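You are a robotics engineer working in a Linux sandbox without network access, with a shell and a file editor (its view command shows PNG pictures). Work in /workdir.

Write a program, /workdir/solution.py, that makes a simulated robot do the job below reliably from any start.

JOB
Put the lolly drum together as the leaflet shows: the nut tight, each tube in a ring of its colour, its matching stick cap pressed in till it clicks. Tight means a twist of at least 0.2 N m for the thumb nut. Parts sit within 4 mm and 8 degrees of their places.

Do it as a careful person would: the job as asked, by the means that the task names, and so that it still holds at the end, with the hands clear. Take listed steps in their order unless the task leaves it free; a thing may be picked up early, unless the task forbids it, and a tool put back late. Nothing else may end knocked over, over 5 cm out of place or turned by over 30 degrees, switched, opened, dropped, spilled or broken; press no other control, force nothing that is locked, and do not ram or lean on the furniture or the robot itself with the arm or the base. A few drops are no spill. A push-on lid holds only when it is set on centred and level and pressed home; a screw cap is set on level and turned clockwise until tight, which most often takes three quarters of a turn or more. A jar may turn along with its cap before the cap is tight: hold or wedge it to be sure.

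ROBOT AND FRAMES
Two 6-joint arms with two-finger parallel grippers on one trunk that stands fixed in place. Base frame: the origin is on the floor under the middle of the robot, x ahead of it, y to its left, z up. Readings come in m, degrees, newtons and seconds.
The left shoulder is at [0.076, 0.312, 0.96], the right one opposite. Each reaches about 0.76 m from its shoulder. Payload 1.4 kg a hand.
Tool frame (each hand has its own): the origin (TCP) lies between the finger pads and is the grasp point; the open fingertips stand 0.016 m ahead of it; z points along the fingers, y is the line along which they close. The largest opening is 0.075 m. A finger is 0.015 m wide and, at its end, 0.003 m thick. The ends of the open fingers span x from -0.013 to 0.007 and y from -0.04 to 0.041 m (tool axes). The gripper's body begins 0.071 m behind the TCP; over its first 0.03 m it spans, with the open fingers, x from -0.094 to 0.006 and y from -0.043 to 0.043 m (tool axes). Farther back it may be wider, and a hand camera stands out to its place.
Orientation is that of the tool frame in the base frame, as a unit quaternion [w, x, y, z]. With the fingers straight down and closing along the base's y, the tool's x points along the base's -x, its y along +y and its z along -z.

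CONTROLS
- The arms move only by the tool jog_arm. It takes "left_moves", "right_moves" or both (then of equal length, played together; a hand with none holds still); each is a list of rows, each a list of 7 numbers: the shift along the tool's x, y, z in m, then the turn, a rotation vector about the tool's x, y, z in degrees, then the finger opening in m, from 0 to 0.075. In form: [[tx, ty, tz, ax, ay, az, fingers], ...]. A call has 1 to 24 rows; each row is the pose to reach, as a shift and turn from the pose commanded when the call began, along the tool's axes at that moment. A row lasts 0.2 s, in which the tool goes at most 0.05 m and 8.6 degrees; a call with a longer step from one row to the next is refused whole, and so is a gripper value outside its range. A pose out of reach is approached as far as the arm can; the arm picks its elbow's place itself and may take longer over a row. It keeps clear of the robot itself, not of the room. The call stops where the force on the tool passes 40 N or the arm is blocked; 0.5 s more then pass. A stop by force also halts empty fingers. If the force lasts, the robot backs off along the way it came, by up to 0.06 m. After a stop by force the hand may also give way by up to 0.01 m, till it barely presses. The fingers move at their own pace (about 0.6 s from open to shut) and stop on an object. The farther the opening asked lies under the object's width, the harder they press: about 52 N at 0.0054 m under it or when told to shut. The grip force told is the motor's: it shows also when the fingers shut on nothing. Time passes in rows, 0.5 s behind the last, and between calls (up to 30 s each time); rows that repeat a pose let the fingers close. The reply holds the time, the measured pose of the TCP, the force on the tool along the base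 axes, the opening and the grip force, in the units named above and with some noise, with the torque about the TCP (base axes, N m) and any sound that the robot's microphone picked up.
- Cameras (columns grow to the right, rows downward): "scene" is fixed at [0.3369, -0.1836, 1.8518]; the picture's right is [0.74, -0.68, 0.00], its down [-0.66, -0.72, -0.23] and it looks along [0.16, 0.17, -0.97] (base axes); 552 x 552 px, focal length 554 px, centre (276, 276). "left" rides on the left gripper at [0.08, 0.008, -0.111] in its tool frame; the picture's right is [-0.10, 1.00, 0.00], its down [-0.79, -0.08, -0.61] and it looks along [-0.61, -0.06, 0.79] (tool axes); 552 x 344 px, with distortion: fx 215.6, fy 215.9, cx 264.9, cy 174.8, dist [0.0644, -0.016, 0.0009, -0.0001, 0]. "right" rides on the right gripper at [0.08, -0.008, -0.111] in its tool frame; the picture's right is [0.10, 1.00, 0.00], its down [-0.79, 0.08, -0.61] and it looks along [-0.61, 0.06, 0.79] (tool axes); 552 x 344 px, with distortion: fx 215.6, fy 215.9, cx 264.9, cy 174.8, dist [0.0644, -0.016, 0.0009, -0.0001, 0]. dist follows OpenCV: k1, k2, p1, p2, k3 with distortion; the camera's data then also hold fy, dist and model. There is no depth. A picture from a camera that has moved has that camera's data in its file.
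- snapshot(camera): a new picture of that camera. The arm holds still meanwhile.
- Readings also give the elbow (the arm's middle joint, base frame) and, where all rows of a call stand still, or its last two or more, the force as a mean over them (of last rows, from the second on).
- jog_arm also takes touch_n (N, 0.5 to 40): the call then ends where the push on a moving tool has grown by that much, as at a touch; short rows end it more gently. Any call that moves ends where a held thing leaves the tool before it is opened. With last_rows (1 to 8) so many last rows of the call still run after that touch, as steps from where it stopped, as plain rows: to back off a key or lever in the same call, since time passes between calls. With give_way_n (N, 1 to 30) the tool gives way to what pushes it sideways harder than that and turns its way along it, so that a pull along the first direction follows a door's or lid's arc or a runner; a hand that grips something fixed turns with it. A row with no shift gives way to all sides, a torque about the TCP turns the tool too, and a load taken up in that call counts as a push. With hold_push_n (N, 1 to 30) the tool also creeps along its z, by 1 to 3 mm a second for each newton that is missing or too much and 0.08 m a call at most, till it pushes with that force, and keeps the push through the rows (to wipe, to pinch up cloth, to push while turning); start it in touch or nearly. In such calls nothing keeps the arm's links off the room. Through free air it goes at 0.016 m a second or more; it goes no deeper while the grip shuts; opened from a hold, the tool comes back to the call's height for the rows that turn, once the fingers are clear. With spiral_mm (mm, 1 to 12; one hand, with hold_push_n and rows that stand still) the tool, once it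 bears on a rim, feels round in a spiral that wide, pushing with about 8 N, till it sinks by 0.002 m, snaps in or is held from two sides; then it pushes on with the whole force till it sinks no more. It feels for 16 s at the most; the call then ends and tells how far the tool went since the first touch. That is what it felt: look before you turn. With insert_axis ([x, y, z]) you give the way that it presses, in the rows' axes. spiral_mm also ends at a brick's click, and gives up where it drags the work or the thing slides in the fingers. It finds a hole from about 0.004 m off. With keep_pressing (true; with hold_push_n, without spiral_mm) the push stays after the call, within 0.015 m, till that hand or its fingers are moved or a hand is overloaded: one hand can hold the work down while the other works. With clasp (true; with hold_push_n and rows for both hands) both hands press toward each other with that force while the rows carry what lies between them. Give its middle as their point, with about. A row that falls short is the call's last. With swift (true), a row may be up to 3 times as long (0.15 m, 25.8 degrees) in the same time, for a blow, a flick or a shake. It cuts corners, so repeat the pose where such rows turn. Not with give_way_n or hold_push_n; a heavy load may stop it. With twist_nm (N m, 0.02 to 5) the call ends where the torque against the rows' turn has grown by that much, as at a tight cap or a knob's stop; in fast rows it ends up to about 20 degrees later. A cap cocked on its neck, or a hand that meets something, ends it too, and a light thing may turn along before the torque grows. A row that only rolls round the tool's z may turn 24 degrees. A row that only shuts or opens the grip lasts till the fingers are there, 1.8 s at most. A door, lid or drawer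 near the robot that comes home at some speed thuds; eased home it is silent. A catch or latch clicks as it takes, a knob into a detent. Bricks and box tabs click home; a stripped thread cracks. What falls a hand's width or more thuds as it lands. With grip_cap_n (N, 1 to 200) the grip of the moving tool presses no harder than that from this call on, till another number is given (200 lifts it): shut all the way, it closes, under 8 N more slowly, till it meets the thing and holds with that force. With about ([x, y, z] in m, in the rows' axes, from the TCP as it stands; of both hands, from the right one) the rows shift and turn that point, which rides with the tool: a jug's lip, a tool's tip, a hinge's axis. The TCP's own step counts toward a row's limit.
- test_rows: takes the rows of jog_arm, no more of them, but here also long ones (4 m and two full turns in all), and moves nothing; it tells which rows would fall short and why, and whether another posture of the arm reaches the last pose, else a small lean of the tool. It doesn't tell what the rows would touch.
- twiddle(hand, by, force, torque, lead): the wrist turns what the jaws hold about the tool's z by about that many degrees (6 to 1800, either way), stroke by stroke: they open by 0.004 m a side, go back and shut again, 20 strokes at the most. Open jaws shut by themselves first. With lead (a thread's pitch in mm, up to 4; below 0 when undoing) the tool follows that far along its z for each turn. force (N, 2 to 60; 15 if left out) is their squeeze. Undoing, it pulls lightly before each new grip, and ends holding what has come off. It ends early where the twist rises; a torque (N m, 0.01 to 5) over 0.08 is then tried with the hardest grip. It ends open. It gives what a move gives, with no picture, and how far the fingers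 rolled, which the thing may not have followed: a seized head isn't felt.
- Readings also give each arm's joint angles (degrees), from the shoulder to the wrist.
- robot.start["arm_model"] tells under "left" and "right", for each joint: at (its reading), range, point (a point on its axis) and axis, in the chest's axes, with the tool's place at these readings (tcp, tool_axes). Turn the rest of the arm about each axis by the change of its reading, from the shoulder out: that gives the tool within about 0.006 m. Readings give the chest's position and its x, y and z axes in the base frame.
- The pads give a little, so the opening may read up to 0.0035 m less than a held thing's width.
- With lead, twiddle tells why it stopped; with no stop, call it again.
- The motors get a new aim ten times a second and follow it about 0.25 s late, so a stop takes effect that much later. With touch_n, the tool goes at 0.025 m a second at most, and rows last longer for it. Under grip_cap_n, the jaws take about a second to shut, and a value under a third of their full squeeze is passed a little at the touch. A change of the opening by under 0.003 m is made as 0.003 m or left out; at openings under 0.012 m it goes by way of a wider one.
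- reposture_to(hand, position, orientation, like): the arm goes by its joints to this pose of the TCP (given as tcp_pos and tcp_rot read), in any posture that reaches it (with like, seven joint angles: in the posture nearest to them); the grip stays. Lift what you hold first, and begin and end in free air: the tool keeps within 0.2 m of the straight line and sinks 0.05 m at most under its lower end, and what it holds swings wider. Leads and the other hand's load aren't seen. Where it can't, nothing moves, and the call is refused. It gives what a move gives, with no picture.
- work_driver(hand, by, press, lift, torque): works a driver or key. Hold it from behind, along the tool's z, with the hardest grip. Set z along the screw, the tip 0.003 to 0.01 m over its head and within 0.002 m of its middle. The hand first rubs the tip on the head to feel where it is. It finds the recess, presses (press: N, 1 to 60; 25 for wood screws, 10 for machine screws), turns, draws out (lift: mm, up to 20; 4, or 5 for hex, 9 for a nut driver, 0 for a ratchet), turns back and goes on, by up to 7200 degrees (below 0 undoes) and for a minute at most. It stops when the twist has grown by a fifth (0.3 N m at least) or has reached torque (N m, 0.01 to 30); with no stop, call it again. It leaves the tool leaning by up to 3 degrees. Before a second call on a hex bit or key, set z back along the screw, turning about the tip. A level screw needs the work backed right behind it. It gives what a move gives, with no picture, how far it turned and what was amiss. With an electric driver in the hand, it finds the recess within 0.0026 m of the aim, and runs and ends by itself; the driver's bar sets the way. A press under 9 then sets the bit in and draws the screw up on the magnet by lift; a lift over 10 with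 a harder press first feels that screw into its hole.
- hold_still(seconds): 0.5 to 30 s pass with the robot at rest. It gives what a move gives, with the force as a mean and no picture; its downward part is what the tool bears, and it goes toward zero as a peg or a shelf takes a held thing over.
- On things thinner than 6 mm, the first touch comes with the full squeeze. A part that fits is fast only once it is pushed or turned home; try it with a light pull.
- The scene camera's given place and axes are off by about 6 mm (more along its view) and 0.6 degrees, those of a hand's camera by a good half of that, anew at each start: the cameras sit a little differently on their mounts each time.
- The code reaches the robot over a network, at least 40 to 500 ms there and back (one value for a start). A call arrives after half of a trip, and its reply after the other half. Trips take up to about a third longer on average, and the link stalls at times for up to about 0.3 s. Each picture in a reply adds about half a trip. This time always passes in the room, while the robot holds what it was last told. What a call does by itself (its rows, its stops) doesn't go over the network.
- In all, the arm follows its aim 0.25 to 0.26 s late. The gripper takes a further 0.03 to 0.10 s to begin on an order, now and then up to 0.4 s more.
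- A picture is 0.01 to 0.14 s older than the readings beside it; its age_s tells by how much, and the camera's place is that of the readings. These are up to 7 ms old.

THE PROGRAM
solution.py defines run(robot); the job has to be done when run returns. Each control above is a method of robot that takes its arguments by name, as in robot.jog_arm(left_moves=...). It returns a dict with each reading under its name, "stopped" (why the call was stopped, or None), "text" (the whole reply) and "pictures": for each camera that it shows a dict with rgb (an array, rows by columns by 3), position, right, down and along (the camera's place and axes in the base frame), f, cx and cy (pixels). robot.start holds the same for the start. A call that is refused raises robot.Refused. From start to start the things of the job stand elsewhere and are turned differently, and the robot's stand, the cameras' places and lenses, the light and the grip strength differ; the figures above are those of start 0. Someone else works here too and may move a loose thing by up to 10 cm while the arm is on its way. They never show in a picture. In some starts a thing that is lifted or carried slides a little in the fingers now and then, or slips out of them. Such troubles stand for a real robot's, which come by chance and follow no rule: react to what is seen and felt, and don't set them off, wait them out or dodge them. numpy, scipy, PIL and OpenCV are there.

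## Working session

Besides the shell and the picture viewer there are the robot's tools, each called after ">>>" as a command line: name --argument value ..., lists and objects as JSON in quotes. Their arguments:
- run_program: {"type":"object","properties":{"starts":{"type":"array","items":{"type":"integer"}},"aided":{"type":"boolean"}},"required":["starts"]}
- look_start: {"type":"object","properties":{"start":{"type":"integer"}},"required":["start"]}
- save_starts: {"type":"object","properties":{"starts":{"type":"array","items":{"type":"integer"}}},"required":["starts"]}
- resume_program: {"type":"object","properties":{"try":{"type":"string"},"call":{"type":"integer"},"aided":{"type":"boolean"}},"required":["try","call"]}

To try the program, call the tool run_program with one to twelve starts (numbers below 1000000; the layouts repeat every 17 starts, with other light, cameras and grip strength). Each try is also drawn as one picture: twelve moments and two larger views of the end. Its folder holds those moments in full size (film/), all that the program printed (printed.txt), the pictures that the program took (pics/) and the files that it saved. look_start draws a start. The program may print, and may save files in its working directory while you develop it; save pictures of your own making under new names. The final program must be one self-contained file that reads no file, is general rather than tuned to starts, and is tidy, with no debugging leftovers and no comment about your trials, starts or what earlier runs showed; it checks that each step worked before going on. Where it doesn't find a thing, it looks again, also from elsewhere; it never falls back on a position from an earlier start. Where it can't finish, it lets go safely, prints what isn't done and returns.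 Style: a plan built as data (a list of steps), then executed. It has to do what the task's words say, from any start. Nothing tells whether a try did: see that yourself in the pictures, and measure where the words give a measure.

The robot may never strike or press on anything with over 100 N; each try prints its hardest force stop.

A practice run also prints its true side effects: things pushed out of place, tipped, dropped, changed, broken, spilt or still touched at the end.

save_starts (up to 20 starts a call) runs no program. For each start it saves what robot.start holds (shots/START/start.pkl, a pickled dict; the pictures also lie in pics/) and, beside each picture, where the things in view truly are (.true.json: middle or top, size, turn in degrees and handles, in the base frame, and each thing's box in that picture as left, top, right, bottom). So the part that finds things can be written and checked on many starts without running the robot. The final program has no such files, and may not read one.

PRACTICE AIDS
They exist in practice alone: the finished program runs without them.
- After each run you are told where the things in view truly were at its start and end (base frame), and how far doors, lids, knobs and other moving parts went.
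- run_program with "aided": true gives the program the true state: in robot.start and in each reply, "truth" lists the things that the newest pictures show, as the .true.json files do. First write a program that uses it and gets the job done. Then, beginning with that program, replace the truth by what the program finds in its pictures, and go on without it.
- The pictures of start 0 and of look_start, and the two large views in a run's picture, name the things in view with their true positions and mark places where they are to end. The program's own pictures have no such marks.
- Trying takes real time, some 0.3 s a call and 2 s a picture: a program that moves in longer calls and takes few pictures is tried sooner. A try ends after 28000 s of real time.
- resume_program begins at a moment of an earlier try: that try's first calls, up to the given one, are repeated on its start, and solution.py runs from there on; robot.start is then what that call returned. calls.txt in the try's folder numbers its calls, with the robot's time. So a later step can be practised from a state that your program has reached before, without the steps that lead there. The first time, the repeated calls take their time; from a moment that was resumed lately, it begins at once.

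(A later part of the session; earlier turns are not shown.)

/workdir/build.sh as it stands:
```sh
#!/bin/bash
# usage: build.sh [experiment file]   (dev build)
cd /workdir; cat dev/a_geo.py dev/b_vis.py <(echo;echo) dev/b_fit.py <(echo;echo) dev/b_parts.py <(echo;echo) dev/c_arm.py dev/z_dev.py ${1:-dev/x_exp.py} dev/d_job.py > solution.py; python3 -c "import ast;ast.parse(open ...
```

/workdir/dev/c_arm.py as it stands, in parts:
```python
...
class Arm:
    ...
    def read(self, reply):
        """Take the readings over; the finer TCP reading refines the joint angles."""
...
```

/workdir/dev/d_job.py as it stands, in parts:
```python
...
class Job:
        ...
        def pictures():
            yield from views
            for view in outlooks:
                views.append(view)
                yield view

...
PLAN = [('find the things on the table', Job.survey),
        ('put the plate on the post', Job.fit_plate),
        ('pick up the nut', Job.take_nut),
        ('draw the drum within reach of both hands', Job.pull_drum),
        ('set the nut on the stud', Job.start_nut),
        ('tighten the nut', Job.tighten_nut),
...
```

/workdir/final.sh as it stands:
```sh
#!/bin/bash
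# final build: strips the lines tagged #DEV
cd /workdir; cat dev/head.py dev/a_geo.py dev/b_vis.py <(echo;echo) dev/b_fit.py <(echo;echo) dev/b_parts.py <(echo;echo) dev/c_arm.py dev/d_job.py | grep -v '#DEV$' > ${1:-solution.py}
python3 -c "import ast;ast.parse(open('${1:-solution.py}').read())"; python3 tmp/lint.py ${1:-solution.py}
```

```bash
cd /workdir && for d in runs/034_*; do echo "## $d"; grep -E "TRICK|gauged|landed|TROUBLE" $d/log.txt | sed 's/  */ /g; s/^\[[0-9]* [0-9]*s\]//' | tr '\n' ';' | cut -c1-420; echo; done; awk '/===== 4 /,/landed/' runs/034_start123/log.txt | grep -E "off|lower|gauged" | sed 's/  */ /g'
```

```text
## runs/034_start123
 TRICK depth 0.0; gauged [ 4.4 5.5 -2.5] T [ 2. 7. 36.] tilt 2; landed [-0.6 0.8 -6.8] T [ 0. 0. 29.] tilt 0;

## runs/034_start66
 TROUBLE a thing does not show where it was expected @ <lambda>>take2>take_nut>grasp>locate; TRICK depth 0.009; gauged [ 4.9 5.8 -4.6] T [-1. 10. 36.] tilt 0; landed [ 0.8 -0.5 -7.8] T [ 0. 0. 29.] tilt 0;

## runs/034_start67
 TRICK depth 0.006; gauged [ 4.7 5.4 -3.8] T [ 1. 9. 36.] tilt 2; landed [ 0.7 -0.3 -7.8] T [ 0. 0. 29.] tilt 0;

## runs/034_start68
 TRICK depth 0.0; gauged [ 3.6 5.6 -1.3] T [ 3. 5. 36.] tilt 1; landed [-0.1 0.3 -6.6] T [ 0. 0. 29.] tilt 0;

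## runs/034_start69
 TRICK depth 0.006; gauged [ 3.8 6.2 -2.8] T [ 1. 8. 36.] tilt 2; landed [ 0.8 0.3 -7.3] T [ 0. 0. 29.] tilt 0;

## runs/034_start70
 TRICK depth 0.0; gauged [ 3.4 5.8 -0.6] T [ 4. 6. 36.] tilt 1; landed [-0.8 1. -6.4] T [ 0. 0. 29.] tilt 0;

## runs/034_start71
 TRICK depth 0.0; gauged [ 2.8 6.5 -0.8] T [ 3. 7. 36.] tilt 0; landed [-0.8 0.4 -6.1] T [ 0. 0. 29.] tilt 0;

## runs/034_start72
 TRICK depth -0.005; gauged [5. 5.6 0.1] T [ 6. 5. 36.] tilt 1; landed [-0.9 1.4 -6.2] T [ 0. 0. 29.] tilt 0;

[78 119s] off [-4.5 -7. 4. ] [-5.2 -6.5] T [-3. 0. 42.] tilt 1
[85 125s] off [ 0.1 -2.5 5. ] [-0.7 -1.9] T [ 2. 4. 44.] tilt 2
[91 131s] off [ 0.3 -0.1 6. ] [-0.7 0.6] T [ 2. 7. 45.] tilt 2
[92 133s] lowered 17.0 8.9 [-3.3 1.8 0.9]
[93 133s] gauged [ 4.4 5.5 -2.5] T [ 2. 7. 36.] tilt 2
[95 135s] off [2.1 7.1 6.2] [1.1 7.8] T [ 2. 7. 43.] tilt 2
[105 145s] off [ 1.8 -1.4 6. ] [ 0.9 -0.7] T [ 3. -2. 42.] tilt 2
[108 147s] off [1.9 0.6 5.9] [0.9 1.2] T [ 2. 0. 43.] tilt 2
[118 156s] off [ 1.5 -1.5 5.6] [ 0.6 -0.9] T [ 2. -2. 42.] tilt 2
[124 162s] off [1.5 0.1 7.5] [0.3 1. ] T [ 2. 0. 44.] tilt 1
[125 164s] lowered 18.5 14.8 [-6.7 4.4 0.1]
```

```bash
cd /workdir && awk '/===== 2 /,/===== 3 /' runs/034_start66/log.txt | sed 's/  */ /g' | cut -c1-150; grep "survey nut" runs/034_start66/log.txt; mkdir -p old/dev_034 && cp dev/{a_geo,b_vis,b_fit,b_parts,c_arm,d_job,head}.py old/dev_034/
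```

```text
[45 84s] ===== 2 <lambda> 0.0
[45 84s] choose left [456. 12. 738.] [40. 9. 36.] ahead -36
[47 90s] fit 18 dark 3 seen 45 sup 0.68 moved [ 1.5 19.9 4.5] turn [ 0. -0. -0.]
[49 92s] fit 19 dark 3 seen 9 sup 0.11 moved [ 4.2 -1.1 2. ] turn [ 0. 0. -0.]
[49 92s] fit 20 dark 3 seen 10 sup 0.12 moved [ -0.9 -12.5 0.6] turn [-0. 0. -0.]
[49 92s] TROUBLE a thing does not show where it was expected @ <lambda>>take2>take_nut>grasp>locate
[50 92s] ===== 2 <lambda> 20.0
[54 103s] survey plate [586. 20. 720.] -91 0.79
[54 103s] survey tubes [ 514. -254. 720.] -120 0.43
[54 103s] survey caps [472. 282. 720.] -84 0.59
[54 103s] survey nut [408. -66. 720.] 0 1.38
[54 103s] choose left [408. -66. 738.] [ 22. -24. 22.] ahead -46
[57 112s] fit 21 dark 3 seen 62 sup 0.98 moved [-1.4 17.3 4.6] turn [0. 0. 0.]
[59 114s] fit 22 dark 3 seen 76 sup 0.97 moved [0.2 1.5 0.6] turn [-0. -0. 0.]
[61 119s] shut [ 1.4 -0.6 1.3] 0.0272 [-1.1 0.9 3.5]
[62 120s] TRICK depth 0.009
[62 120s] ===== 3 pull_drum 0.0
[7 16s] survey nut [456.  12. 720.] 0 1.34
[54 103s] survey nut [408. -66. 720.] 0 1.38cp: cannot stat 'dev/head.py': No such file or directory
```

```bash
cd /workdir && ls -la dev | head -50 | awk '{print $5,$NF}' | tr '\n' ';'; echo; ls tmp | tr '\n' ' '; echo; ls old old/* | tr '\n' ' '; ls shots | wc -l; ls -la final.sh build.sh; head -8 tmp/final.py
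```

```text
 204;4096 .;4096 ..;1526 a_geo.py;10074 b_fit.py;5661 b_parts.py;3683 b_vis.py;2129 base0.py;16407 c_arm.py;41291 d_job.py;2805 dbg.py;908 e1.py;4103 e10.py;701 e11.py;177 e12.py;874 e13.py;898 e2.py;1457 e3.py;1962 e4.py;1559 e5.py;993 e6.py;4616 e7.py;3094 e8.py;2327 e9.py;11712 old_job.py;11867 vis.py;82 x_exp.py;630 x_nut.py;3900 z_dev.py;
a.png b.png bench.py bench_base.pkl bench_t1.pkl c.png c1.py c2.py c3.py c4.py c5.py c6.py c7.py crop.py d.png dev_030.py ed.py f1.py f2.py f3.py g1.py g2.py g3.py g4.py g5.py g6.py g7.py g8.py k1.py kin.py lg.sh lib.py lint.py mont.py nz.py r1.py r2.py s1.py show.py show2.py sum.py t.py top0.png top4.png top8.png v1.py v2.py v3.py 
old/b_fit_019.py old/b_vis_019.py old/d_job_019.py old/d_job_020.py old/solution_020.py  old: b_fit_019.py b_vis_019.py d_job_019.py d_job_020.py dev_016 dev_019 dev_023 dev_034 solution_020.py  old/dev_016: a_geo.py b_fit.py b_parts.py b_vis.py base0.py c_arm.py d_job.py dbg.py e1.py e10.py e11.py e2.py e3.py e4.py e5.py e6.py e7.py e8.py e9.py old_job.py vis.py z_dev.py  old/dev_019: a_geo.py b_fit.py b_parts.py b_vis.py base0.py c_arm.py d_job.py dbg.py e1.py e10.py e11.py e12.py e2.py e3.py e4.py e5.py e6.py e7.py e8.py e9.py old_job.py vis.py z_dev.py  old/dev_023:  old/dev_034: a_geo.py b_fit.py b_parts.py b_vis.py c_arm.py d_job.py 57
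-rwxr-xr-x 1 agent agent 337 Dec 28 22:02 build.shls: cannot access 'final.sh': No such file or directory
head: cannot open 'tmp/final.py' for reading: No such file or directory
```

```bash
cd /workdir && cat > dev/head.py <<'E'
"""Put the lolly drum together: plate on the post, nut tight, tubes in their rings, stick caps clicked in.

Things are found from above in the scene camera's picture, then measured closely by fitting their outlines in the hand
cameras' pictures. The arms' readings are only roughly true, so each part is lined up with its seat in one picture.
PLAN, at the end of the file, lists the steps.
"""
E
cat > final.sh <<'E'
#!/bin/bash
# final build: strips the lines tagged #DEV
cd /workdir; cat dev/head.py dev/a_geo.py dev/b_vis.py <(echo;echo) dev/b_fit.py <(echo;echo) dev/b_parts.py <(echo;echo) dev/c_arm.py dev/d_job.py | grep -v '#DEV$' > ${1:-solution.py}
python3 -c "import ast;ast.parse(open('${1:-solution.py}').read())"; python3 tmp/lint.py ${1:-solution.py}
E
chmod +x final.sh; ./build.sh >/dev/null; diff tmp/dev_030.py solution.py | grep -E '^[0-9]' | tr '\n' ' '; echo; grep -c "def sight_fallen\|def stand_up\|def sight_rack\|lean=np.eye" solution.py; cat tmp/lint.py | head -30; ./final.sh tmp/final.py; wc -l tmp/final.py; cp dev/head.py old/dev_034/
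```

```text
347c347 853a854 1243c1244 1245d1245 1247,1249c1247 1255,1257c1253,1263 1269c1275 1271,1273c1277,1290 1280a1298 1316a1335 1494,1495c1513,1514 
4
import ast,builtins,sys,re
src=open(sys.argv[1] if len(sys.argv)>1 else '/workdir/solution.py').read();T=ast.parse(src)
def bound(n):
    s=set()
    for x in ast.walk(n):
        if isinstance(x,ast.Name) and not isinstance(x.ctx,ast.Load): s.add(x.id)
        elif isinstance(x,(ast.FunctionDef,ast.ClassDef)): s.add(x.name)
        elif isinstance(x,ast.arg): s.add(x.arg)
        elif isinstance(x,ast.alias): s.add((x.asname or x.name).split('.')[0])
        elif isinstance(x,ast.ExceptHandler) and x.name: s.add(x.name)
    return s
G=set(dir(builtins));F=[]
for n in T.body:
    if isinstance(n,ast.FunctionDef): G.add(n.name);F.append(n)
    elif isinstance(n,ast.ClassDef): G.add(n.name);F+=[m for m in n.body if isinstance(m,ast.FunctionDef)]
    else: G|=bound(n)
for f in F:
    b=bound(f);loads={x.id for x in ast.walk(f) if isinstance(x,ast.Name) and isinstance(x.ctx,ast.Load)}
    if loads-b-G: print('undefined in',f.name,loads-b-G)
    u={x for x in b-loads if x not in('_','self',f.name)}
    if u: print('unused in',f.name,u)
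attrs={x.attr for x in ast.walk(T) if isinstance(x,ast.Attribute) and isinstance(x.ctx,ast.Store)}|{f.name for f in F}
for x in ast.walk(T):
    if isinstance(x,ast.Attribute) and isinstance(x.value,ast.Name) and x.value.id in('self','arm','job','Job') and x.attr not in attrs and not x.attr.startswith('__'): print('no attr',x.attr,x.lineno)
for g in sorted((G-set(dir(builtins)))|{f.name for f in F}):
    if len(re.findall(r'\b'+g+r'\b',src))<2 and g!='run' and not g.startswith('__'): print('never used',g)
unused in choose {'heading'}
unused in survey {'body'}
unused in take_nut {'h'}
1478 tmp/final.py
```

```bash
cd /workdir && python3 -c "
from PIL import Image
im=Image.open('runs/030_start123/film.png');print(im.size);w,h=im.size
im.crop((0,int(h*0.52),w,h)).save('tmp/a.png')"; ls runs/030_start123/film
```

```text
(1280, 1000)
00_0s.png
01_29s.png
02_52s.png
03_95s.png
04_138s.png
05_182s.png
06_273s.png
07_341s.png
08_474s.png
09_654s.png
10_727s.png
11_814s.png
```

View /workdir/tmp/a.png

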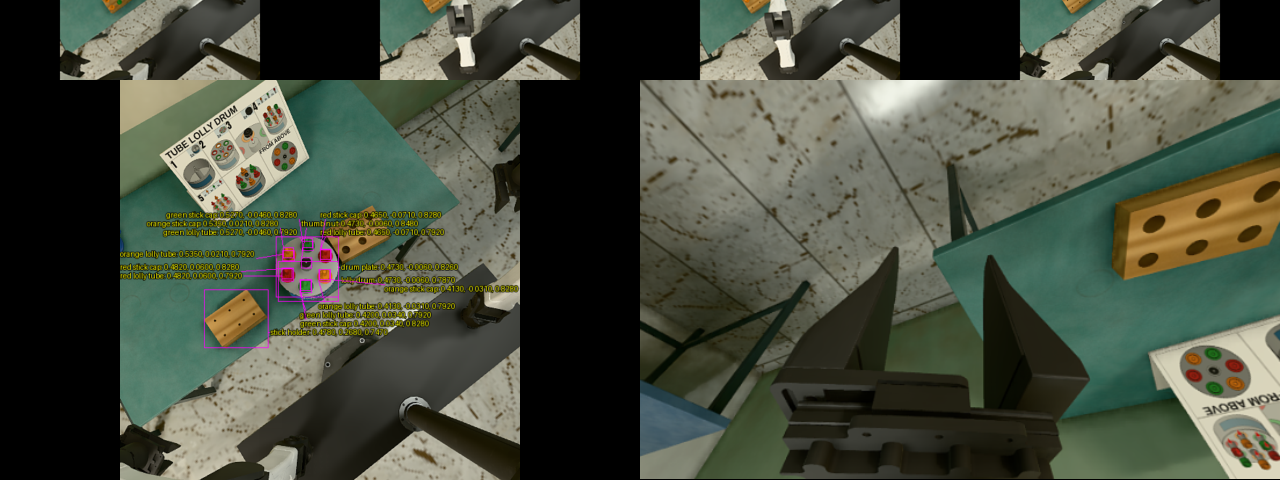

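```bash
cd /workdir && ./final.sh && grep -nE "DEV|note\(|trick|NOSCENE|truth|pickle|open\(|Spy|mm\(|TODO" solution.py; awk '{ if (length($0)>m) m=length($0) } END {print "max line",m}' solution.py; awk 'length($0)>132' solution.py | wc -l; grep -n "#" solution.py | grep -v "^[0-9]*:# ---" | cut -c1-150; grep -n "^import\|^from" solution.py; cp solution.py old/final_035.py
```

```text
unused in choose {'heading'}
unused in survey {'body'}
unused in take_nut {'h'}
max line 144
11
395:# Things are found from above by circles (paint, middle, radius, weight) at one height.
444:# The rim of a finger as its camera sees it, round the tip (tool x, outward from the opening, tool z).
450:# Balls (tool x, y, z and radius) that enclose the camera, the gripper's body and the roots of the fingers.
490:    # Kinematics.
532:    # Readings.
567:    # The hand's camera.
613:    # Motion.
752:# On its way down the plate meets the stud's tip, then the mouth of its own bore meets it, then the key.
753:# For each: the plate's height over its seat there, the height to aim for past it, and how well it has to be centred.
756:# Where a part is set down anew after it has caught, in units of the step.
759:# The two kinds of part that stand in racks.
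784:    # What stands where.
840:    # Looking.
880:                    # Nothing shows behind a thing that is found already.
908:                # One or two parts are easily mistaken from afar, and do not show how their rack is turned.
972:            # Gripped at a slant, the nut hides between the fingers; it is then taken to sit as it was gripped.
988:    # Handling.
1057:            # The part rests on a rim, so its height is known, and with that its distance from the camera.
1062:    # The plate.
1133:    # The nut.
1273:    # Tubes and caps.
1372:    # Mishaps.
1458:# A step is tried once for each of these angles (degrees), by which the hands come from another side.
7:from contextlib import suppress
9:import cv2
10:import numpy as np
11:from scipy.spatial.transform import Rotation
```

>>> run_program --starts '[200,201,202,203,204,205,206,207,208,209,210,211]'

```text
start 200: the program ran to its end; ended at 826 s after 546 calls; force stops 0; side effects: none; picture: runs/035_start200/film.png
truly, at the start (base frame, m): lolly drum middle [0.594, 0.057, 0.787], turned -90.0 degrees; drum plate middle [0.669, 0.297, 0.734], turned -95.0 degrees; red lolly tube middle [0.527, -0.165, 0.774], turned -104.0 degrees; green lolly tube middle [0.465, -0.149, 0.774], turned -104.0 degrees; orange lolly tube middle [0.511, -0.227, 0.774], turned -104.0 degrees; red lolly tube middle [0.433, -0.273, 0.774], turned -104.0 degrees; green lolly tube middle [0.495, -0.289, 0.774], turned -104.0 degrees; orange lolly tube middle [0.449, -0.211, 0.774], turned -104.0 degrees; thumb nut middle [0.443, -0.041, 0.728], turned -95.0 degrees; red stick cap middle [0.448, 0.249, 0.771], turned -94.0 degrees; green stick cap middle [0.504, 0.245, 0.771], turned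 -94.0 degrees; orange stick cap middle [0.456, 0.357, 0.771], turned -94.0 degrees; red stick cap middle [0.508, 0.299, 0.771], turned -94.0 degrees; green stick cap middle [0.452, 0.303, 0.771], turned -94.0 degrees; orange stick cap middle [0.512, 0.353, 0.771], turned -94.0 degrees; stick holder middle [0.48, 0.301, 0.747], turned -94.0 degrees
truly, at the end (base frame, m): lolly drum middle [0.476, 0.013, 0.787], turned -94.0 degrees; drum plate middle [0.476, 0.013, 0.826], turned -91.0 degrees; red lolly tube middle [0.473, -0.053, 0.792], turned -84.0 degrees; green lolly tube middle [0.533, -0.022, 0.792], turned -110.0 degrees; orange lolly tube middle [0.417, -0.018, 0.792], turned -78.0 degrees; red lolly tube middle [0.476, 0.079, 0.792], turned -68.0 degrees; green lolly tube middle [0.418, 0.048, 0.792], turned -80.0 degrees; orange lolly tube middle [0.534, 0.045, 0.792], turned -100.0 degrees; thumb nut middle [0.476, 0.013, 0.848], turned -113.0 degrees; red stick cap middle [0.473, -0.053, 0.828], turned -127.0 degrees; green stick cap middle [0.418, 0.048, 0.828], turned -123.0 degrees; orange stick cap middle [0.534, 0.045, 0.828], turned -132.0 degrees; red stick cap middle [0.476, 0.079, 0.828], turned -167.0 degrees; green stick cap middle [0.533, -0.022, 0.828], turned -111.0 degrees; orange stick cap middle [0.417, -0.018, 0.828], turned -179.0 degrees; stick holder middle [0.481, 0.301, 0.747], turned -94.0 degrees
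Trying to put tube 5 in a ring of its colour: a part has slipped out of the right hand.
The lolly drum is put together.

start 201: the program ran to its end; ended at 913 s after 553 calls; force stops 0; side effects: none; picture: runs/035_start201/film.png
truly, at the start (base frame, m): lolly drum middle [0.602, 0.047, 0.787], turned -79.0 degrees; drum plate middle [0.656, 0.281, 0.734], turned -92.0 degrees; red lolly tube middle [0.535, -0.121, 0.774], turned -94.0 degrees; green lolly tube middle [0.471, -0.117, 0.774], turned -94.0 degrees; orange lolly tube middle [0.531, -0.185, 0.774], turned -94.0 degrees; red lolly tube middle [0.463, -0.245, 0.774], turned -94.0 degrees; green lolly tube middle [0.527, -0.249, 0.774], turned -94.0 degrees; orange lolly tube middle [0.467, -0.181, 0.774], turned -94.0 degrees; thumb nut middle [0.429, -0.029, 0.728], turned -85.0 degrees; red stick cap middle [0.441, 0.247, 0.771], turned -99.0 degrees; green stick cap middle [0.496, 0.239, 0.771], turned -99.0 degrees; orange stick cap middle [0.457, 0.354, 0.771], turned -99.0 degrees; red stick cap middle [0.504, 0.292, 0.771], turned -99.0 degrees; green stick cap middle [0.449, 0.301, 0.771], turned -99.0 degrees; orange stick cap middle [0.512, 0.346, 0.771], turned -99.0 degrees; stick holder middle [0.476, 0.297, 0.747], turned -99.0 degrees
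truly, at the end (base frame, m): lolly drum middle [0.473, 0.039, 0.787], turned -76.0 degrees; drum plate middle [0.472, 0.039, 0.826], turned -76.0 degrees; red lolly tube middle [0.486, -0.025, 0.792], turned -97.0 degrees; green lolly tube middle [0.536, 0.02, 0.792], turned -84.0 degrees; orange lolly tube middle [0.423, -0.006, 0.792], turned -71.0 degrees; red lolly tube middle [0.455, 0.103, 0.792], turned -57.0 degrees; green lolly tube middle [0.408, 0.058, 0.792], turned -76.0 degrees; orange lolly tube middle [0.519, 0.085, 0.792], turned -100.0 degrees; thumb nut middle [0.473, 0.039, 0.848], turned -78.0 degrees; red stick cap middle [0.486, -0.025, 0.828], turned -126.0 degrees; green stick cap middle [0.408, 0.058, 0.828], turned -128.0 degrees; orange stick cap middle [0.519, 0.085, 0.828], turned -132.0 degrees; red stick cap middle [0.455, 0.103, 0.828], turned -163.0 degrees; green stick cap middle [0.536, 0.02, 0.828], turned 180.0 degrees; orange stick cap middle [0.423, -0.006, 0.828], turned -175.0 degrees; stick holder middle [0.476, 0.297, 0.747], turned -99.0 degrees
The lolly drum is put together.

start 202: the program ran to its end; ended at 335 s after 166 calls; force stops 0; side effects: none; picture: runs/035_start202/film.png
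truly, at the start (base frame, m): lolly drum middle [0.591, 0.04, 0.787], turned -91.0 degrees; drum plate middle [0.673, 0.268, 0.734], turned -97.0 degrees; red lolly tube middle [0.576, -0.195, 0.774], turned -120.0 degrees; green lolly tube middle [0.521, -0.163, 0.774], turned -120.0 degrees; orange lolly tube middle [0.544, -0.25, 0.774], turned -120.0 degrees; red lolly tube middle [0.457, -0.274, 0.774], turned -120.0 degrees; green lolly tube middle [0.513, -0.306, 0.774], turned -120.0 degrees; orange lolly tube middle [0.489, -0.218, 0.774], turned -120.0 degrees; thumb nut middle [0.458, 0.039, 0.728], turned -89.0 degrees; red stick cap middle [0.453, 0.255, 0.771], turned -87.0 degrees; green stick cap middle [0.509, 0.259, 0.771], turned -87.0 degrees; orange stick cap middle [0.447, 0.363, 0.771], turned -87.0 degrees; red stick cap middle [0.506, 0.313, 0.771], turned -87.0 degrees; green stick cap middle [0.45, 0.309, 0.771], turned -87.0 degrees; orange stick cap middle [0.503, 0.366, 0.771], turned -87.0 degrees; stick holder middle [0.478, 0.311, 0.747], turned -87.0 degrees
truly, at the end (base frame, m): lolly drum middle [0.476, -0.004, 0.787], turned -82.0 degrees; drum plate middle [0.475, -0.004, 0.826], turned -82.0 degrees; red lolly tube middle [0.576, -0.195, 0.774], turned -120.0 degrees; green lolly tube middle [0.521, -0.163, 0.774], turned -120.0 degrees; orange lolly tube middle [0.544, -0.25, 0.774], turned -120.0 degrees; red lolly tube middle [0.457, -0.274, 0.774], turned -120.0 degrees; green lolly tube middle [0.513, -0.306, 0.774], turned -120.0 degrees; orange lolly tube middle [0.489, -0.218, 0.774], turned -120.0 degrees; thumb nut middle [0.515, -0.056, 0.824], turned -151.0 degrees; red stick cap middle [0.453, 0.255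, 0.771], turned -87.0 degrees; green stick cap middle [0.509, 0.259, 0.771], turned -87.0 degrees; orange stick cap middle [0.447, 0.363, 0.771], turned -87.0 degrees; red stick cap middle [0.506, 0.313, 0.771], turned -87.0 degrees; green stick cap middle [0.45, 0.309, 0.771], turned -87.0 degrees; orange stick cap middle [0.503, 0.366, 0.771], turned -87.0 degrees; stick holder middle [0.478, 0.311, 0.747], turned -87.0 degrees
Trying to put the plate on the post: a part has slipped out of the left hand.
Trying to set the nut on the stud: a thing does not show where it was expected.
Trying to tighten the nut: a thing does not show where it was expected.
Trying to tighten the nut: a thing does not show where it was expected.
Trying to tighten the nut: a thing does not show where it was expected.
Trying to tighten the nut: a thing does not show where it was expected.
Trying to tighten the nut: a thing does not show where it was expected.
Not done: tighten the nut; put tube 1 in a ring of its colour; put tube 2 in a ring of its colour; put tube 3 in a ring of its colour; put tube 4 in a ring of its colour; put tube 5 in a ring of its colour; put tube 6 in a ring of its colour; press stick cap 1 into a tube of its colour; press stick cap 2 into a tube of its colour; press stick cap 3 into a tube of its colour; press stick cap 4 into a tube of its colour; press stick cap 5 into a tube of its colour; press stick cap 6 into a tube of its colour.

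start 203: the program ran to its end; ended at 859 s after 535 calls; force stops 0; side effects: none; picture: runs/035_start203/film.png
truly, at the start (base frame, m): lolly drum middle [0.597, 0.048, 0.787], turned -96.0 degrees; drum plate middle [0.634, 0.328, 0.734], turned -90.0 degrees; red lolly tube middle [0.498, -0.154, 0.774], turned -91.0 degrees; green lolly tube middle [0.434, -0.153, 0.774], turned -91.0 degrees; orange lolly tube middle [0.497, -0.218, 0.774], turned -91.0 degrees; red lolly tube middle [0.432, -0.281, 0.774], turned -91.0 degrees; green lolly tube middle [0.496, -0.282, 0.774], turned -91.0 degrees; orange lolly tube middle [0.433, -0.217, 0.774], turned -91.0 degrees; thumb nut middle [0.446, -0.031, 0.728], turned -110.0 degrees; red stick cap middle [0.43, 0.215, 0.771], turned -93.0 degrees; green stick cap middle [0.486, 0.212, 0.771], turned -93.0 degrees; orange stick cap middle [0.435, 0.323, 0.771], turned -93.0 degrees; red stick cap middle [0.489, 0.266, 0.771], turned -93.0 degrees; green stick cap middle [0.433, 0.269, 0.771], turned -93.0 degrees; orange stick cap middle [0.491, 0.32, 0.771], turned -93.0 degrees; tube holder middle [0.465, -0.217, 0.74], turned -91.0 degrees
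truly, at the end (base frame, m): lolly drum middle [0.478, 0.002, 0.787], turned -94.0 degrees; drum plate middle [0.477, 0.002, 0.826], turned -94.0 degrees; red lolly tube middle [0.473, -0.064, 0.792], turned -101.0 degrees; green lolly tube middle [0.533, -0.035, 0.792], turned -107.0 degrees; orange lolly tube middle [0.418, -0.028, 0.792], turned -64.0 degrees; red lolly tube middle [0.482, 0.067, 0.792], turned -51.0 degrees; green lolly tube middle [0.423, 0.039, 0.792], turned -28.0 degrees; orange lolly tube middle [0.537, 0.03, 0.792], turned -100.0 degrees; thumb nut middle [0.478, 0.002, 0.848], turned -117.0 degrees; red stick cap middle [0.473, -0.064, 0.828], turned -119.0 degrees; green stick cap middle [0.423, 0.039, 0.828], turned -116.0 degrees; orange stick cap middle [0.537, 0.03, 0.828], turned -126.0 degrees; red stick cap middle [0.482, 0.067, 0.828], turned -87.0 degrees; green stick cap middle [0.533, -0.035, 0.828], turned -123.0 degrees; orange stick cap middle [0.418, -0.028, 0.828], turned -122.0 degrees; stick holder middle [0.461, 0.268, 0.747], turned -92.0 degrees
The lolly drum is put together.

start 204: the program ran to its end; ended at 780 s after 517 calls; force stops 0; side effects: none; picture: runs/035_start204/film.png
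truly, at the start (base frame, m): lolly drum middle [0.617, 0.057, 0.787], turned -85.0 degrees; drum plate middle [0.658, 0.321, 0.734], turned -99.0 degrees; red lolly tube middle [0.501, -0.102, 0.774], turned -83.0 degrees; green lolly tube middle [0.438, -0.11, 0.774], turned -83.0 degrees; orange lolly tube middle [0.509, -0.166, 0.774], turned -83.0 degrees; red lolly tube middle [0.452, -0.237, 0.774], turned -83.0 degrees; green lolly tube middle [0.516, -0.23, 0.774], turned -83.0 degrees; orange lolly tube middle [0.445, -0.173, 0.774], turned -83.0 degrees; thumb nut middle [0.446, 0.043, 0.728], turned -113.0 degrees; red stick cap middle [0.449, 0.217, 0.771], turned -84.0 degrees; green stick cap middle [0.505, 0.223, 0.771], turned -84.0 degrees; orange stick cap middle [0.438, 0.324, 0.771], turned -84.0 degrees; red stick cap middle [0.499, 0.277, 0.771], turned -84.0 degrees; green stick cap middle [0.443, 0.271, 0.771], turned -84.0 degrees; orange stick cap middle [0.493, 0.33, 0.771], turned -84.0 degrees; stick holder middle [0.471, 0.274, 0.747], turned -84.0 degrees
truly, at the end (base frame, m): lolly drum middle [0.477, 0.052, 0.787], turned -87.0 degrees; drum plate middle [0.477, 0.052, 0.826], turned -87.0 degrees; red lolly tube middle [0.479, -0.013, 0.792], turned -79.0 degrees; green lolly tube middle [0.535, 0.022, 0.792], turned -113.0 degrees; orange lolly tube middle [0.42, 0.016, 0.792], turned -62.0 degrees; red lolly tube middle [0.474, 0.117, 0.792], turned -25.0 degrees; green lolly tube middle [0.418, 0.083, 0.792], turned -23.0 degrees; orange lolly tube middle [0.533, 0.088, 0.792], turned -101.0 degrees; thumb nut middle [0.477, 0.052, 0.848], turned -116.0 degrees; red stick cap middle [0.479, -0.013, 0.828], turned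 -109.0 degrees; green stick cap middle [0.418, 0.083, 0.828], turned -106.0 degrees; orange stick cap middle [0.533, 0.088, 0.828], turned -111.0 degrees; red stick cap middle [0.474, 0.117, 0.828], turned -76.0 degrees; green stick cap middle [0.535, 0.022, 0.828], turned -65.0 degrees; orange stick cap middle [0.42, 0.016, 0.828], turned -172.0 degrees; stick holder middle [0.471, 0.274, 0.747], turned -84.0 degrees
The lolly drum is put together.

start 205: the program ran to its end; ended at 856 s after 575 calls; force stops 0; side effects: none; picture: runs/035_start205/film.png
truly, at the start (base frame, m): lolly drum middle [0.618, 0.05, 0.787], turned -102.0 degrees; drum plate middle [0.675, 0.307, 0.734], turned -85.0 degrees; red lolly tube middle [0.542, -0.152, 0.774], turned -110.0 degrees; green lolly tube middle [0.482, -0.13, 0.774], turned -110.0 degrees; orange lolly tube middle [0.52, -0.212, 0.774], turned -110.0 degrees; red lolly tube middle [0.438, -0.25, 0.774], turned -110.0 degrees; green lolly tube middle [0.498, -0.272, 0.774], turned -110.0 degrees; orange lolly tube middle [0.46, -0.19, 0.774], turned -110.0 degrees; thumb nut middle [0.465, -0.016, 0.728], turned -66.0 degrees; red stick cap middle [0.458, 0.214, 0.771], turned -76.0 degrees; green stick cap middle [0.513, 0.227, 0.771], turned -76.0 degrees; orange stick cap middle [0.432, 0.319, 0.771], turned -76.0 degrees; red stick cap middle [0.499, 0.28, 0.771], turned -76.0 degrees; green stick cap middle [0.445, 0.266, 0.771], turned -76.0 degrees; orange stick cap middle [0.486, 0.332, 0.771], turned -76.0 degrees; stick holder middle [0.472, 0.273, 0.747], turned -76.0 degrees
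truly, at the end (base frame, m): lolly drum middle [0.469, 0.024, 0.787], turned -107.0 degrees; drum plate middle [0.469, 0.024, 0.826], turned -105.0 degrees; red lolly tube middle [0.451, -0.04, 0.792], turned -94.0 degrees; green lolly tube middle [0.423, 0.07, 0.792], turned -86.0 degrees; orange lolly tube middle [0.404, 0.007, 0.792], turned -71.0 degrees; red lolly tube middle [0.487, 0.087, 0.792], turned -71.0 degrees; green lolly tube middle [0.517, -0.023, 0.792], turned -83.0 degrees; orange lolly tube middle [0.534, 0.041, 0.792], turned -103.0 degrees; thumb nut middle [0.469, 0.024, 0.848], turned -67.0 degrees; red stick cap middle [0.451, -0.04, 0.828], turned -109.0 degrees; green stick cap middle [0.423, 0.07, 0.828], turned -99.0 degrees; orange stick cap middle [0.534, 0.041, 0.828], turned -104.0 degrees; red stick cap middle [0.487, 0.087, 0.828], turned -72.0 degrees; green stick cap middle [0.517, -0.023, 0.828], turned -61.0 degrees; orange stick cap middle [0.404, 0.007, 0.828], turned -119.0 degrees; stick holder middle [0.473, 0.273, 0.747], turned -76.0 degrees
Trying to put tube 6 in a ring of its colour: a part has slipped out of the right hand.
The lolly drum is put together.

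start 206: the program ran to its end; ended at 829 s after 551 calls; force stops 0; side effects: none; picture: runs/035_start206/film.png
truly, at the start (base frame, m): lolly drum middle [0.606, 0.043, 0.787], turned -99.0 degrees; drum plate middle [0.661, 0.316, 0.734], turned -81.0 degrees; red lolly tube middle [0.548, -0.146, 0.774], turned -108.0 degrees; green lolly tube middle [0.487, -0.126, 0.774], turned -108.0 degrees; orange lolly tube middle [0.529, -0.207, 0.774], turned -108.0 degrees; red lolly tube middle [0.448, -0.248, 0.774], turned -108.0 degrees; green lolly tube middle [0.509, -0.268, 0.774], turned -108.0 degrees; orange lolly tube middle [0.468, -0.187, 0.774], turned -108.0 degrees; thumb nut middle [0.416, 0.021, 0.728], turned -84.0 degrees; red stick cap middle [0.437, 0.245, 0.771], turned -92.0 degrees; green stick cap middle [0.493, 0.242, 0.771], turned -92.0 degrees; orange stick cap middle [0.442, 0.353, 0.771], turned -92.0 degrees; red stick cap middle [0.495, 0.296, 0.771], turned -92.0 degrees; green stick cap middle [0.439, 0.299, 0.771], turned -92.0 degrees; orange stick cap middle [0.498, 0.35, 0.771], turned -92.0 degrees; stick holder middle [0.467, 0.298, 0.747], turned -92.0 degrees
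truly, at the end (base frame, m): lolly drum middle [0.471, 0.031, 0.787], turned -98.0 degrees; drum plate middle [0.47, 0.031, 0.826], turned -98.0 degrees; red lolly tube middle [0.462, -0.035, 0.792], turned -90.0 degrees; green lolly tube middle [0.417, 0.072, 0.792], turned -83.0 degrees; orange lolly tube middle [0.408, 0.006, 0.792], turned -77.0 degrees; red lolly tube middle [0.48, 0.097, 0.792], turned -55.0 degrees; green lolly tube middle [0.524, -0.01, 0.792], turned -78.0 degrees; orange lolly tube middle [0.532, 0.056, 0.792], turned -108.0 degrees; thumb nut middle [0.471, 0.031, 0.848], turned -99.0 degrees; red stick cap middle [0.462, -0.035, 0.828], turned -123.0 degrees; green stick cap middle [0.417, 0.072, 0.828], turned -118.0 degrees; orange stick cap middle [0.532, 0.056, 0.828], turned -128.0 degrees; red stick cap middle [0.48, 0.097, 0.828], turned -156.0 degrees; green stick cap middle [0.524, -0.01, 0.828], turned -128.0 degrees; orange stick cap middle [0.408, 0.006, 0.828], turned -139.0 degrees; stick holder middle [0.467, 0.298, 0.747], turned -92.0 degrees
Trying to put tube 2 in a ring of its colour: a part has slipped out of the right hand.
The lolly drum is put together.

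start 207: the program ran to its end; ended at 894 s after 529 calls; force stops 0; side effects: none; picture: runs/035_start207/film.png
truly, at the start (base frame, m): lolly drum middle [0.6, 0.047, 0.787], turned -79.0 degrees; drum plate middle [0.654, 0.309, 0.734], turned -96.0 degrees; red lolly tube middle [0.623, -0.158, 0.774], turned -122.0 degrees; green lolly tube middle [0.569, -0.124, 0.774], turned -122.0 degrees; orange lolly tube middle [0.589, -0.212, 0.774], turned -122.0 degrees; red lolly tube middle [0.501, -0.233, 0.774], turned -122.0 degrees; green lolly tube middle [0.556, -0.266, 0.774], turned -122.0 degrees; orange lolly tube middle [0.535, -0.178, 0.774], turned -122.0 degrees; thumb nut middle [0.418, -0.076, 0.728], turned -104.0 degrees; red stick cap middle [0.433, 0.232, 0.771], turned -93.0 degrees; green stick cap middle [0.489, 0.229, 0.771], turned -93.0 degrees; orange stick cap middle [0.44, 0.34, 0.771], turned -93.0 degrees; red stick cap middle [0.492, 0.283, 0.771], turned -93.0 degrees; green stick cap middle [0.436, 0.286, 0.771], turned -93.0 degrees; orange stick cap middle [0.496, 0.336, 0.771], turned -93.0 degrees; stick holder middle [0.464, 0.284, 0.747], turned -93.0 degrees
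truly, at the end (base frame, m): lolly drum middle [0.481, 0.029, 0.787], turned -77.0 degrees; drum plate middle [0.481, 0.03, 0.826], turned -76.0 degrees; red lolly tube middle [0.496, -0.034, 0.792], turned -106.0 degrees; green lolly tube middle [0.417, 0.048, 0.792], turned -98.0 degrees; orange lolly tube middle [0.433, -0.015, 0.792], turned -94.0 degrees; red lolly tube middle [0.465, 0.095, 0.792], turned -86.0 degrees; green lolly tube middle [0.544, 0.012, 0.792], turned -96.0 degrees; orange lolly tube middle [0.529, 0.075, 0.792], turned -105.0 degrees; thumb nut middle [0.481, 0.029, 0.848], turned -140.0 degrees; red stick cap middle [0.496, -0.034, 0.828], turned -120.0 degrees; green stick cap middle [0.417, 0.048, 0.828], turned -118.0 degrees; orange stick cap middle [0.529, 0.075, 0.828], turned -127.0 degrees; red stick cap middle [0.465, 0.095, 0.828], turned -165.0 degrees; green stick cap middle [0.544, 0.012, 0.828], turned -121.0 degrees; orange stick cap middle [0.433, -0.015, 0.828], turned 177.0 degrees; stick holder middle [0.464, 0.284, 0.747], turned -94.0 degrees
The lolly drum is put together.

start 208: the program ran to its end; ended at 930 s after 576 calls; force stops 0; side effects: none; picture: runs/035_start208/film.png
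truly, at the start (base frame, m): lolly drum middle [0.596, 0.031, 0.787], turned -92.0 degrees; drum plate middle [0.666, 0.283, 0.734], turned -92.0 degrees; red lolly tube middle [0.522, -0.158, 0.774], turned -96.0 degrees; green lolly tube middle [0.458, -0.151, 0.774], turned -96.0 degrees; orange lolly tube middle [0.515, -0.221, 0.774], turned -96.0 degrees; red lolly tube middle [0.444, -0.278, 0.774], turned -96.0 degrees; green lolly tube middle [0.508, -0.285, 0.774], turned -96.0 degrees; orange lolly tube middle [0.451, -0.215, 0.774], turned -96.0 degrees; thumb nut middle [0.425, 0.033, 0.728], turned -69.0 degrees; red stick cap middle [0.451, 0.213, 0.771], turned -88.0 degrees; green stick cap middle [0.507, 0.215, 0.771], turned -88.0 degrees; orange stick cap middle [0.448, 0.321, 0.771], turned -88.0 degrees; red stick cap middle [0.506, 0.269, 0.771], turned -88.0 degrees; green stick cap middle [0.45, 0.267, 0.771], turned -88.0 degrees; orange stick cap middle [0.504, 0.323, 0.771], turned -88.0 degrees; tube holder middle [0.483, -0.218, 0.74], turned -96.0 degrees
truly, at the end (base frame, m): lolly drum middle [0.48, -0.011, 0.787], turned -96.0 degrees; drum plate middle [0.48, -0.011, 0.826], turned -94.0 degrees; red lolly tube middle [0.477, -0.077, 0.792], turned -98.0 degrees; green lolly tube middle [0.536, -0.047, 0.792], turned -102.0 degrees; orange lolly tube middle [0.42, -0.04, 0.792], turned -73.0 degrees; red lolly tube middle [0.484, 0.054, 0.792], turned -60.0 degrees; green lolly tube middle [0.424, 0.026, 0.792], turned -78.0 degrees; orange lolly tube middle [0.54, 0.019, 0.792], turned -104.0 degrees; thumb nut middle [0.48, -0.011, 0.848], turned -56.0 degrees; red stick cap middle [0.477, -0.077, 0.828], turned -117.0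 degrees; green stick cap middle [0.424, 0.026, 0.828], turned -114.0 degrees; orange stick cap middle [0.54, 0.019, 0.828], turned -121.0 degrees; red stick cap middle [0.484, 0.054, 0.828], turned -76.0 degrees; green stick cap middle [0.536, -0.047, 0.828], turned -125.0 degrees; orange stick cap middle [0.42, -0.04, 0.828], turned -176.0 degrees; stick holder middle [0.478, 0.268, 0.747], turned -88.0 degrees
The lolly drum is put together.

start 209: the program ran to its end; ended at 839 s after 531 calls; force stops 0; side effects: none; picture: runs/035_start209/film.png
truly, at the start (base frame, m): lolly drum middle [0.568, 0.042, 0.787], turned -89.0 degrees; drum plate middle [0.658, 0.266, 0.734], turned -88.0 degrees; red lolly tube middle [0.512, -0.151, 0.774], turned -73.0 degrees; green lolly tube middle [0.451, -0.17, 0.774], turned -73.0 degrees; orange lolly tube middle [0.531, -0.213, 0.774], turned -73.0 degrees; red lolly tube middle [0.489, -0.293, 0.774], turned -73.0 degrees; green lolly tube middle [0.55, -0.274, 0.774], turned -73.0 degrees; orange lolly tube middle [0.47, -0.231, 0.774], turned -73.0 degrees; thumb nut middle [0.432, 0.05, 0.728], turned -114.0 degrees; red stick cap middle [0.433, 0.2, 0.771], turned -103.0 degrees; green stick cap middle [0.488, 0.187, 0.771], turned -103.0 degrees; orange stick cap middle [0.458, 0.305, 0.771], turned -103.0 degrees; red stick cap middle [0.5, 0.24, 0.771], turned -103.0 degrees; green stick cap middle [0.446, 0.253, 0.771], turned -103.0 degrees; orange stick cap middle [0.513, 0.292, 0.771], turned -103.0 degrees; stick holder middle [0.473, 0.246, 0.747], turned -103.0 degrees
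truly, at the end (base frame, m): lolly drum middle [0.476, 0.001, 0.787], turned -93.0 degrees; drum plate middle [0.476, 0.001, 0.826], turned -90.0 degrees; red lolly tube middle [0.475, -0.065, 0.792], turned -98.0 degrees; green lolly tube middle [0.534, -0.033, 0.792], turned -76.0 degrees; orange lolly tube middle [0.419, -0.032, 0.792], turned -45.0 degrees; red lolly tube middle [0.476, 0.068, 0.792], turned -32.0 degrees; green lolly tube middle [0.418, 0.035, 0.792], turned -25.0 degrees; orange lolly tube middle [0.534, 0.033, 0.792], turned -3.0 degrees; thumb nut middle [0.476, 0.001, 0.848], turned -171.0 degrees; red stick cap middle [0.475, -0.065, 0.828], turned -127.0 degrees; green stick cap middle [0.418, 0.035, 0.828], turned -124.0 degrees; orange stick cap middle [0.534, 0.033, 0.828], turned -133.0 degrees; red stick cap middle [0.476, 0.068, 0.828], turned -95.0 degrees; green stick cap middle [0.534, -0.033, 0.828], turned -129.0 degrees; orange stick cap middle [0.419, -0.032, 0.828], turned -128.0 degrees; stick holder middle [0.473, 0.246, 0.747], turned -103.0 degrees
The lolly drum is put together.

start 210: the program ran to its end; ended at 915 s after 523 calls; force stops 0; side effects: none; picture: runs/035_start210/film.png
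truly, at the start (base frame, m): lolly drum middle [0.608, 0.041, 0.787], turned -97.0 degrees; drum plate middle [0.668, 0.284, 0.734], turned -93.0 degrees; red lolly tube middle [0.543, -0.159, 0.774], turned -107.0 degrees; green lolly tube middle [0.482, -0.141, 0.774], turned -107.0 degrees; orange lolly tube middle [0.524, -0.221, 0.774], turned -107.0 degrees; red lolly tube middle [0.444, -0.263, 0.774], turned -107.0 degrees; green lolly tube middle [0.505, -0.282, 0.774], turned -107.0 degrees; orange lolly tube middle [0.463, -0.202, 0.774], turned -107.0 degrees; thumb nut middle [0.464, -0.062, 0.728], turned -100.0 degrees; red stick cap middle [0.448, 0.222, 0.771], turned -92.0 degrees; green stick cap middle [0.504, 0.22, 0.771], turned -92.0 degrees; orange stick cap middle [0.452, 0.33, 0.771], turned -92.0 degrees; red stick cap middle [0.506, 0.274, 0.771], turned -92.0 degrees; green stick cap middle [0.45, 0.276, 0.771], turned -92.0 degrees; orange stick cap middle [0.508, 0.328, 0.771], turned -92.0 degrees; stick holder middle [0.478, 0.275, 0.747], turned -92.0 degrees
truly, at the end (base frame, m): lolly drum middle [0.477, 0.011, 0.787], turned -95.0 degrees; drum plate middle [0.476, 0.011, 0.826], turned -95.0 degrees; red lolly tube middle [0.472, -0.055, 0.792], turned -115.0 degrees; green lolly tube middle [0.423, 0.049, 0.792], turned -84.0 degrees; orange lolly tube middle [0.416, -0.016, 0.792], turned -78.0 degrees; red lolly tube middle [0.483, 0.077, 0.792], turned -71.0 degrees; green lolly tube middle [0.531, -0.028, 0.792], turned -116.0 degrees; orange lolly tube middle [0.537, 0.038, 0.792], turned -100.0 degrees; thumb nut middle [0.477, 0.011, 0.848], turned -82.0 degrees; red stick cap middle [0.472, -0.055, 0.828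], turned -122.0 degrees; green stick cap middle [0.423, 0.049, 0.828], turned -116.0 degrees; orange stick cap middle [0.537, 0.038, 0.828], turned -128.0 degrees; red stick cap middle [0.483, 0.077, 0.828], turned -109.0 degrees; green stick cap middle [0.531, -0.028, 0.828], turned -123.0 degrees; orange stick cap middle [0.416, -0.016, 0.828], turned -122.0 degrees; stick holder middle [0.478, 0.275, 0.747], turned -92.0 degrees
The lolly drum is put together.

start 211: the program ran to its end; ended at 922 s after 547 calls; force stops 0; side effects: none; picture: runs/035_start211/film.png
truly, at the start (base frame, m): lolly drum middle [0.589, 0.055, 0.787], turned -84.0 degrees; drum plate middle [0.664, 0.293, 0.734], turned -89.0 degrees; red lolly tube middle [0.531, -0.14, 0.774], turned -71.0 degrees; green lolly tube middle [0.471, -0.16, 0.774], turned -71.0 degrees; orange lolly tube middle [0.552, -0.2, 0.774], turned -71.0 degrees; red lolly tube middle [0.512, -0.281, 0.774], turned -71.0 degrees; green lolly tube middle [0.572, -0.261, 0.774], turned -71.0 degrees; orange lolly tube middle [0.491, -0.221, 0.774], turned -71.0 degrees; thumb nut middle [0.424, 0.028, 0.728], turned -70.0 degrees; red stick cap middle [0.441, 0.219, 0.771], turned -100.0 degrees; green stick cap middle [0.496, 0.21, 0.771], turned -100.0 degrees; orange stick cap middle [0.46, 0.326, 0.771], turned -100.0 degrees; red stick cap middle [0.506, 0.263, 0.771], turned -100.0 degrees; green stick cap middle [0.45, 0.273, 0.771], turned -100.0 degrees; orange stick cap middle [0.515, 0.316, 0.771], turned -100.0 degrees; stick holder middle [0.478, 0.268, 0.747], turned -100.0 degrees
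truly, at the end (base frame, m): lolly drum middle [0.477, -0.011, 0.787], turned -108.0 degrees; drum plate middle [0.477, -0.011, 0.826], turned -106.0 degrees; red lolly tube middle [0.461, -0.075, 0.792], turned -16.0 degrees; green lolly tube middle [0.525, -0.058, 0.792], turned -85.0 degrees; orange lolly tube middle [0.413, -0.028, 0.792], turned -45.0 degrees; red lolly tube middle [0.494, 0.053, 0.792], turned -36.0 degrees; green lolly tube middle [0.432, 0.036, 0.792], turned -27.0 degrees; orange lolly tube middle [0.542, 0.005, 0.792], turned -12.0 degrees; thumb nut middle [0.477, -0.011, 0.848], turned -105.0 degrees; red stick cap middle [0.461, -0.075, 0.828], turned -131.0 degrees; green stick cap middle [0.432, 0.036, 0.828], turned -124.0 degrees; orange stick cap middle [0.542, 0.005, 0.828], turned -137.0 degrees; red stick cap middle [0.494, 0.053, 0.828], turned -167.0 degrees; green stick cap middle [0.525, -0.058, 0.828], turned -133.0 degrees; orange stick cap middle [0.413, -0.028, 0.828], turned -144.0 degrees; stick holder middle [0.478, 0.268, 0.747], turned -100.0 degrees
The lolly drum is put together.
```

```bash
cd /workdir; ls runs/035_start202/pics | grep png | tr '\n' ' '; echo; awk '$4=="snapshot"||$4=="hold_still"{printf "%s:%s:%s ", $1,$2,substr($4,1,1)}' runs/035_start202/calls.txt
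```

```text
000_left.png 000_right.png 000_scene.png 004_scene.png 007_right.png 011_left.png 013_left.png 035_scene.png 038_right.png 042_left.png 044_left.png 051_right.png 053_right.png 058_right.png 061_right.png 071_right.png 077_right.png 082_right.png 084_right.png 087_right.png 089_right.png 094_right.png 098_left.png 100_left.png 111_right.png 128_right.png 133_left.png 138_left.png 141_left.png 143_left.png 145_left.png 153_left.png 155_left.png 160_left.png 165_scene.png 167_left.png 172_scene.png 175_left.png 180_scene.png 183_left.png 188_scene.png 191_left.png 196_scene.png 199_left.png 
3:6.3:s 5:12.8:s 8:20.7:s 10:23.7:s 19:39.3:h 26:56.8:s 28:63.6:s 31:71.5:s 33:74.5:s 38:82.8:s 40:87.8:s 44:93.1:s 46:96.3:s 54:107.1:s 59:113.3:s 63:118.2:s 65:121.3:s 67:123.3:s 69:127.4:s 73:132.9:s 76:144.1:s 78:146.8:s 86:167.6:s 101:193.5:s 105:206.1:s 109:212.2:s 112:215.9:s 114:218.9:s 116:221.4:s 123:231.2:s 125:234.3:s 129:239.7:s 130:241.4:h 133:248.9:s 135:255.5:s 136:257.5:h 139:265.3:s 142:273.3:s 143:275.3:h 146:282.8:s 149:290.7:s 150:292.7:h 153:300.4:s 156:308.3:s 157:310.2:h 160:317.8:s 163:325.9:s 164:327.8:h 
```

```bash
cd /workdir && python3 - <<'E'
import numpy as np,cv2
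from PIL import Image
ims=[]
for n in ('098','100','133','138','141','143','145','153','155','160'):
    i=np.array(Image.open(f'runs/035_start202/pics/{n}_left.png').convert('RGB'))[70:260,180:380]
    i=(255*(i/255.)**0.7).astype('u1')
    i=cv2.resize(i,None,fx=1.5,fy=1.5,interpolation=cv2.INTER_CUBIC);cv2.putText(i,n,(3,15),0,0.5,(255,255,0));ims.append(i)
Image.fromarray(np.vstack([np.hstack(ims[:5]),np.hstack(ims[5:])])).save('tmp/a.png')
E
```

```text
(no output)
```

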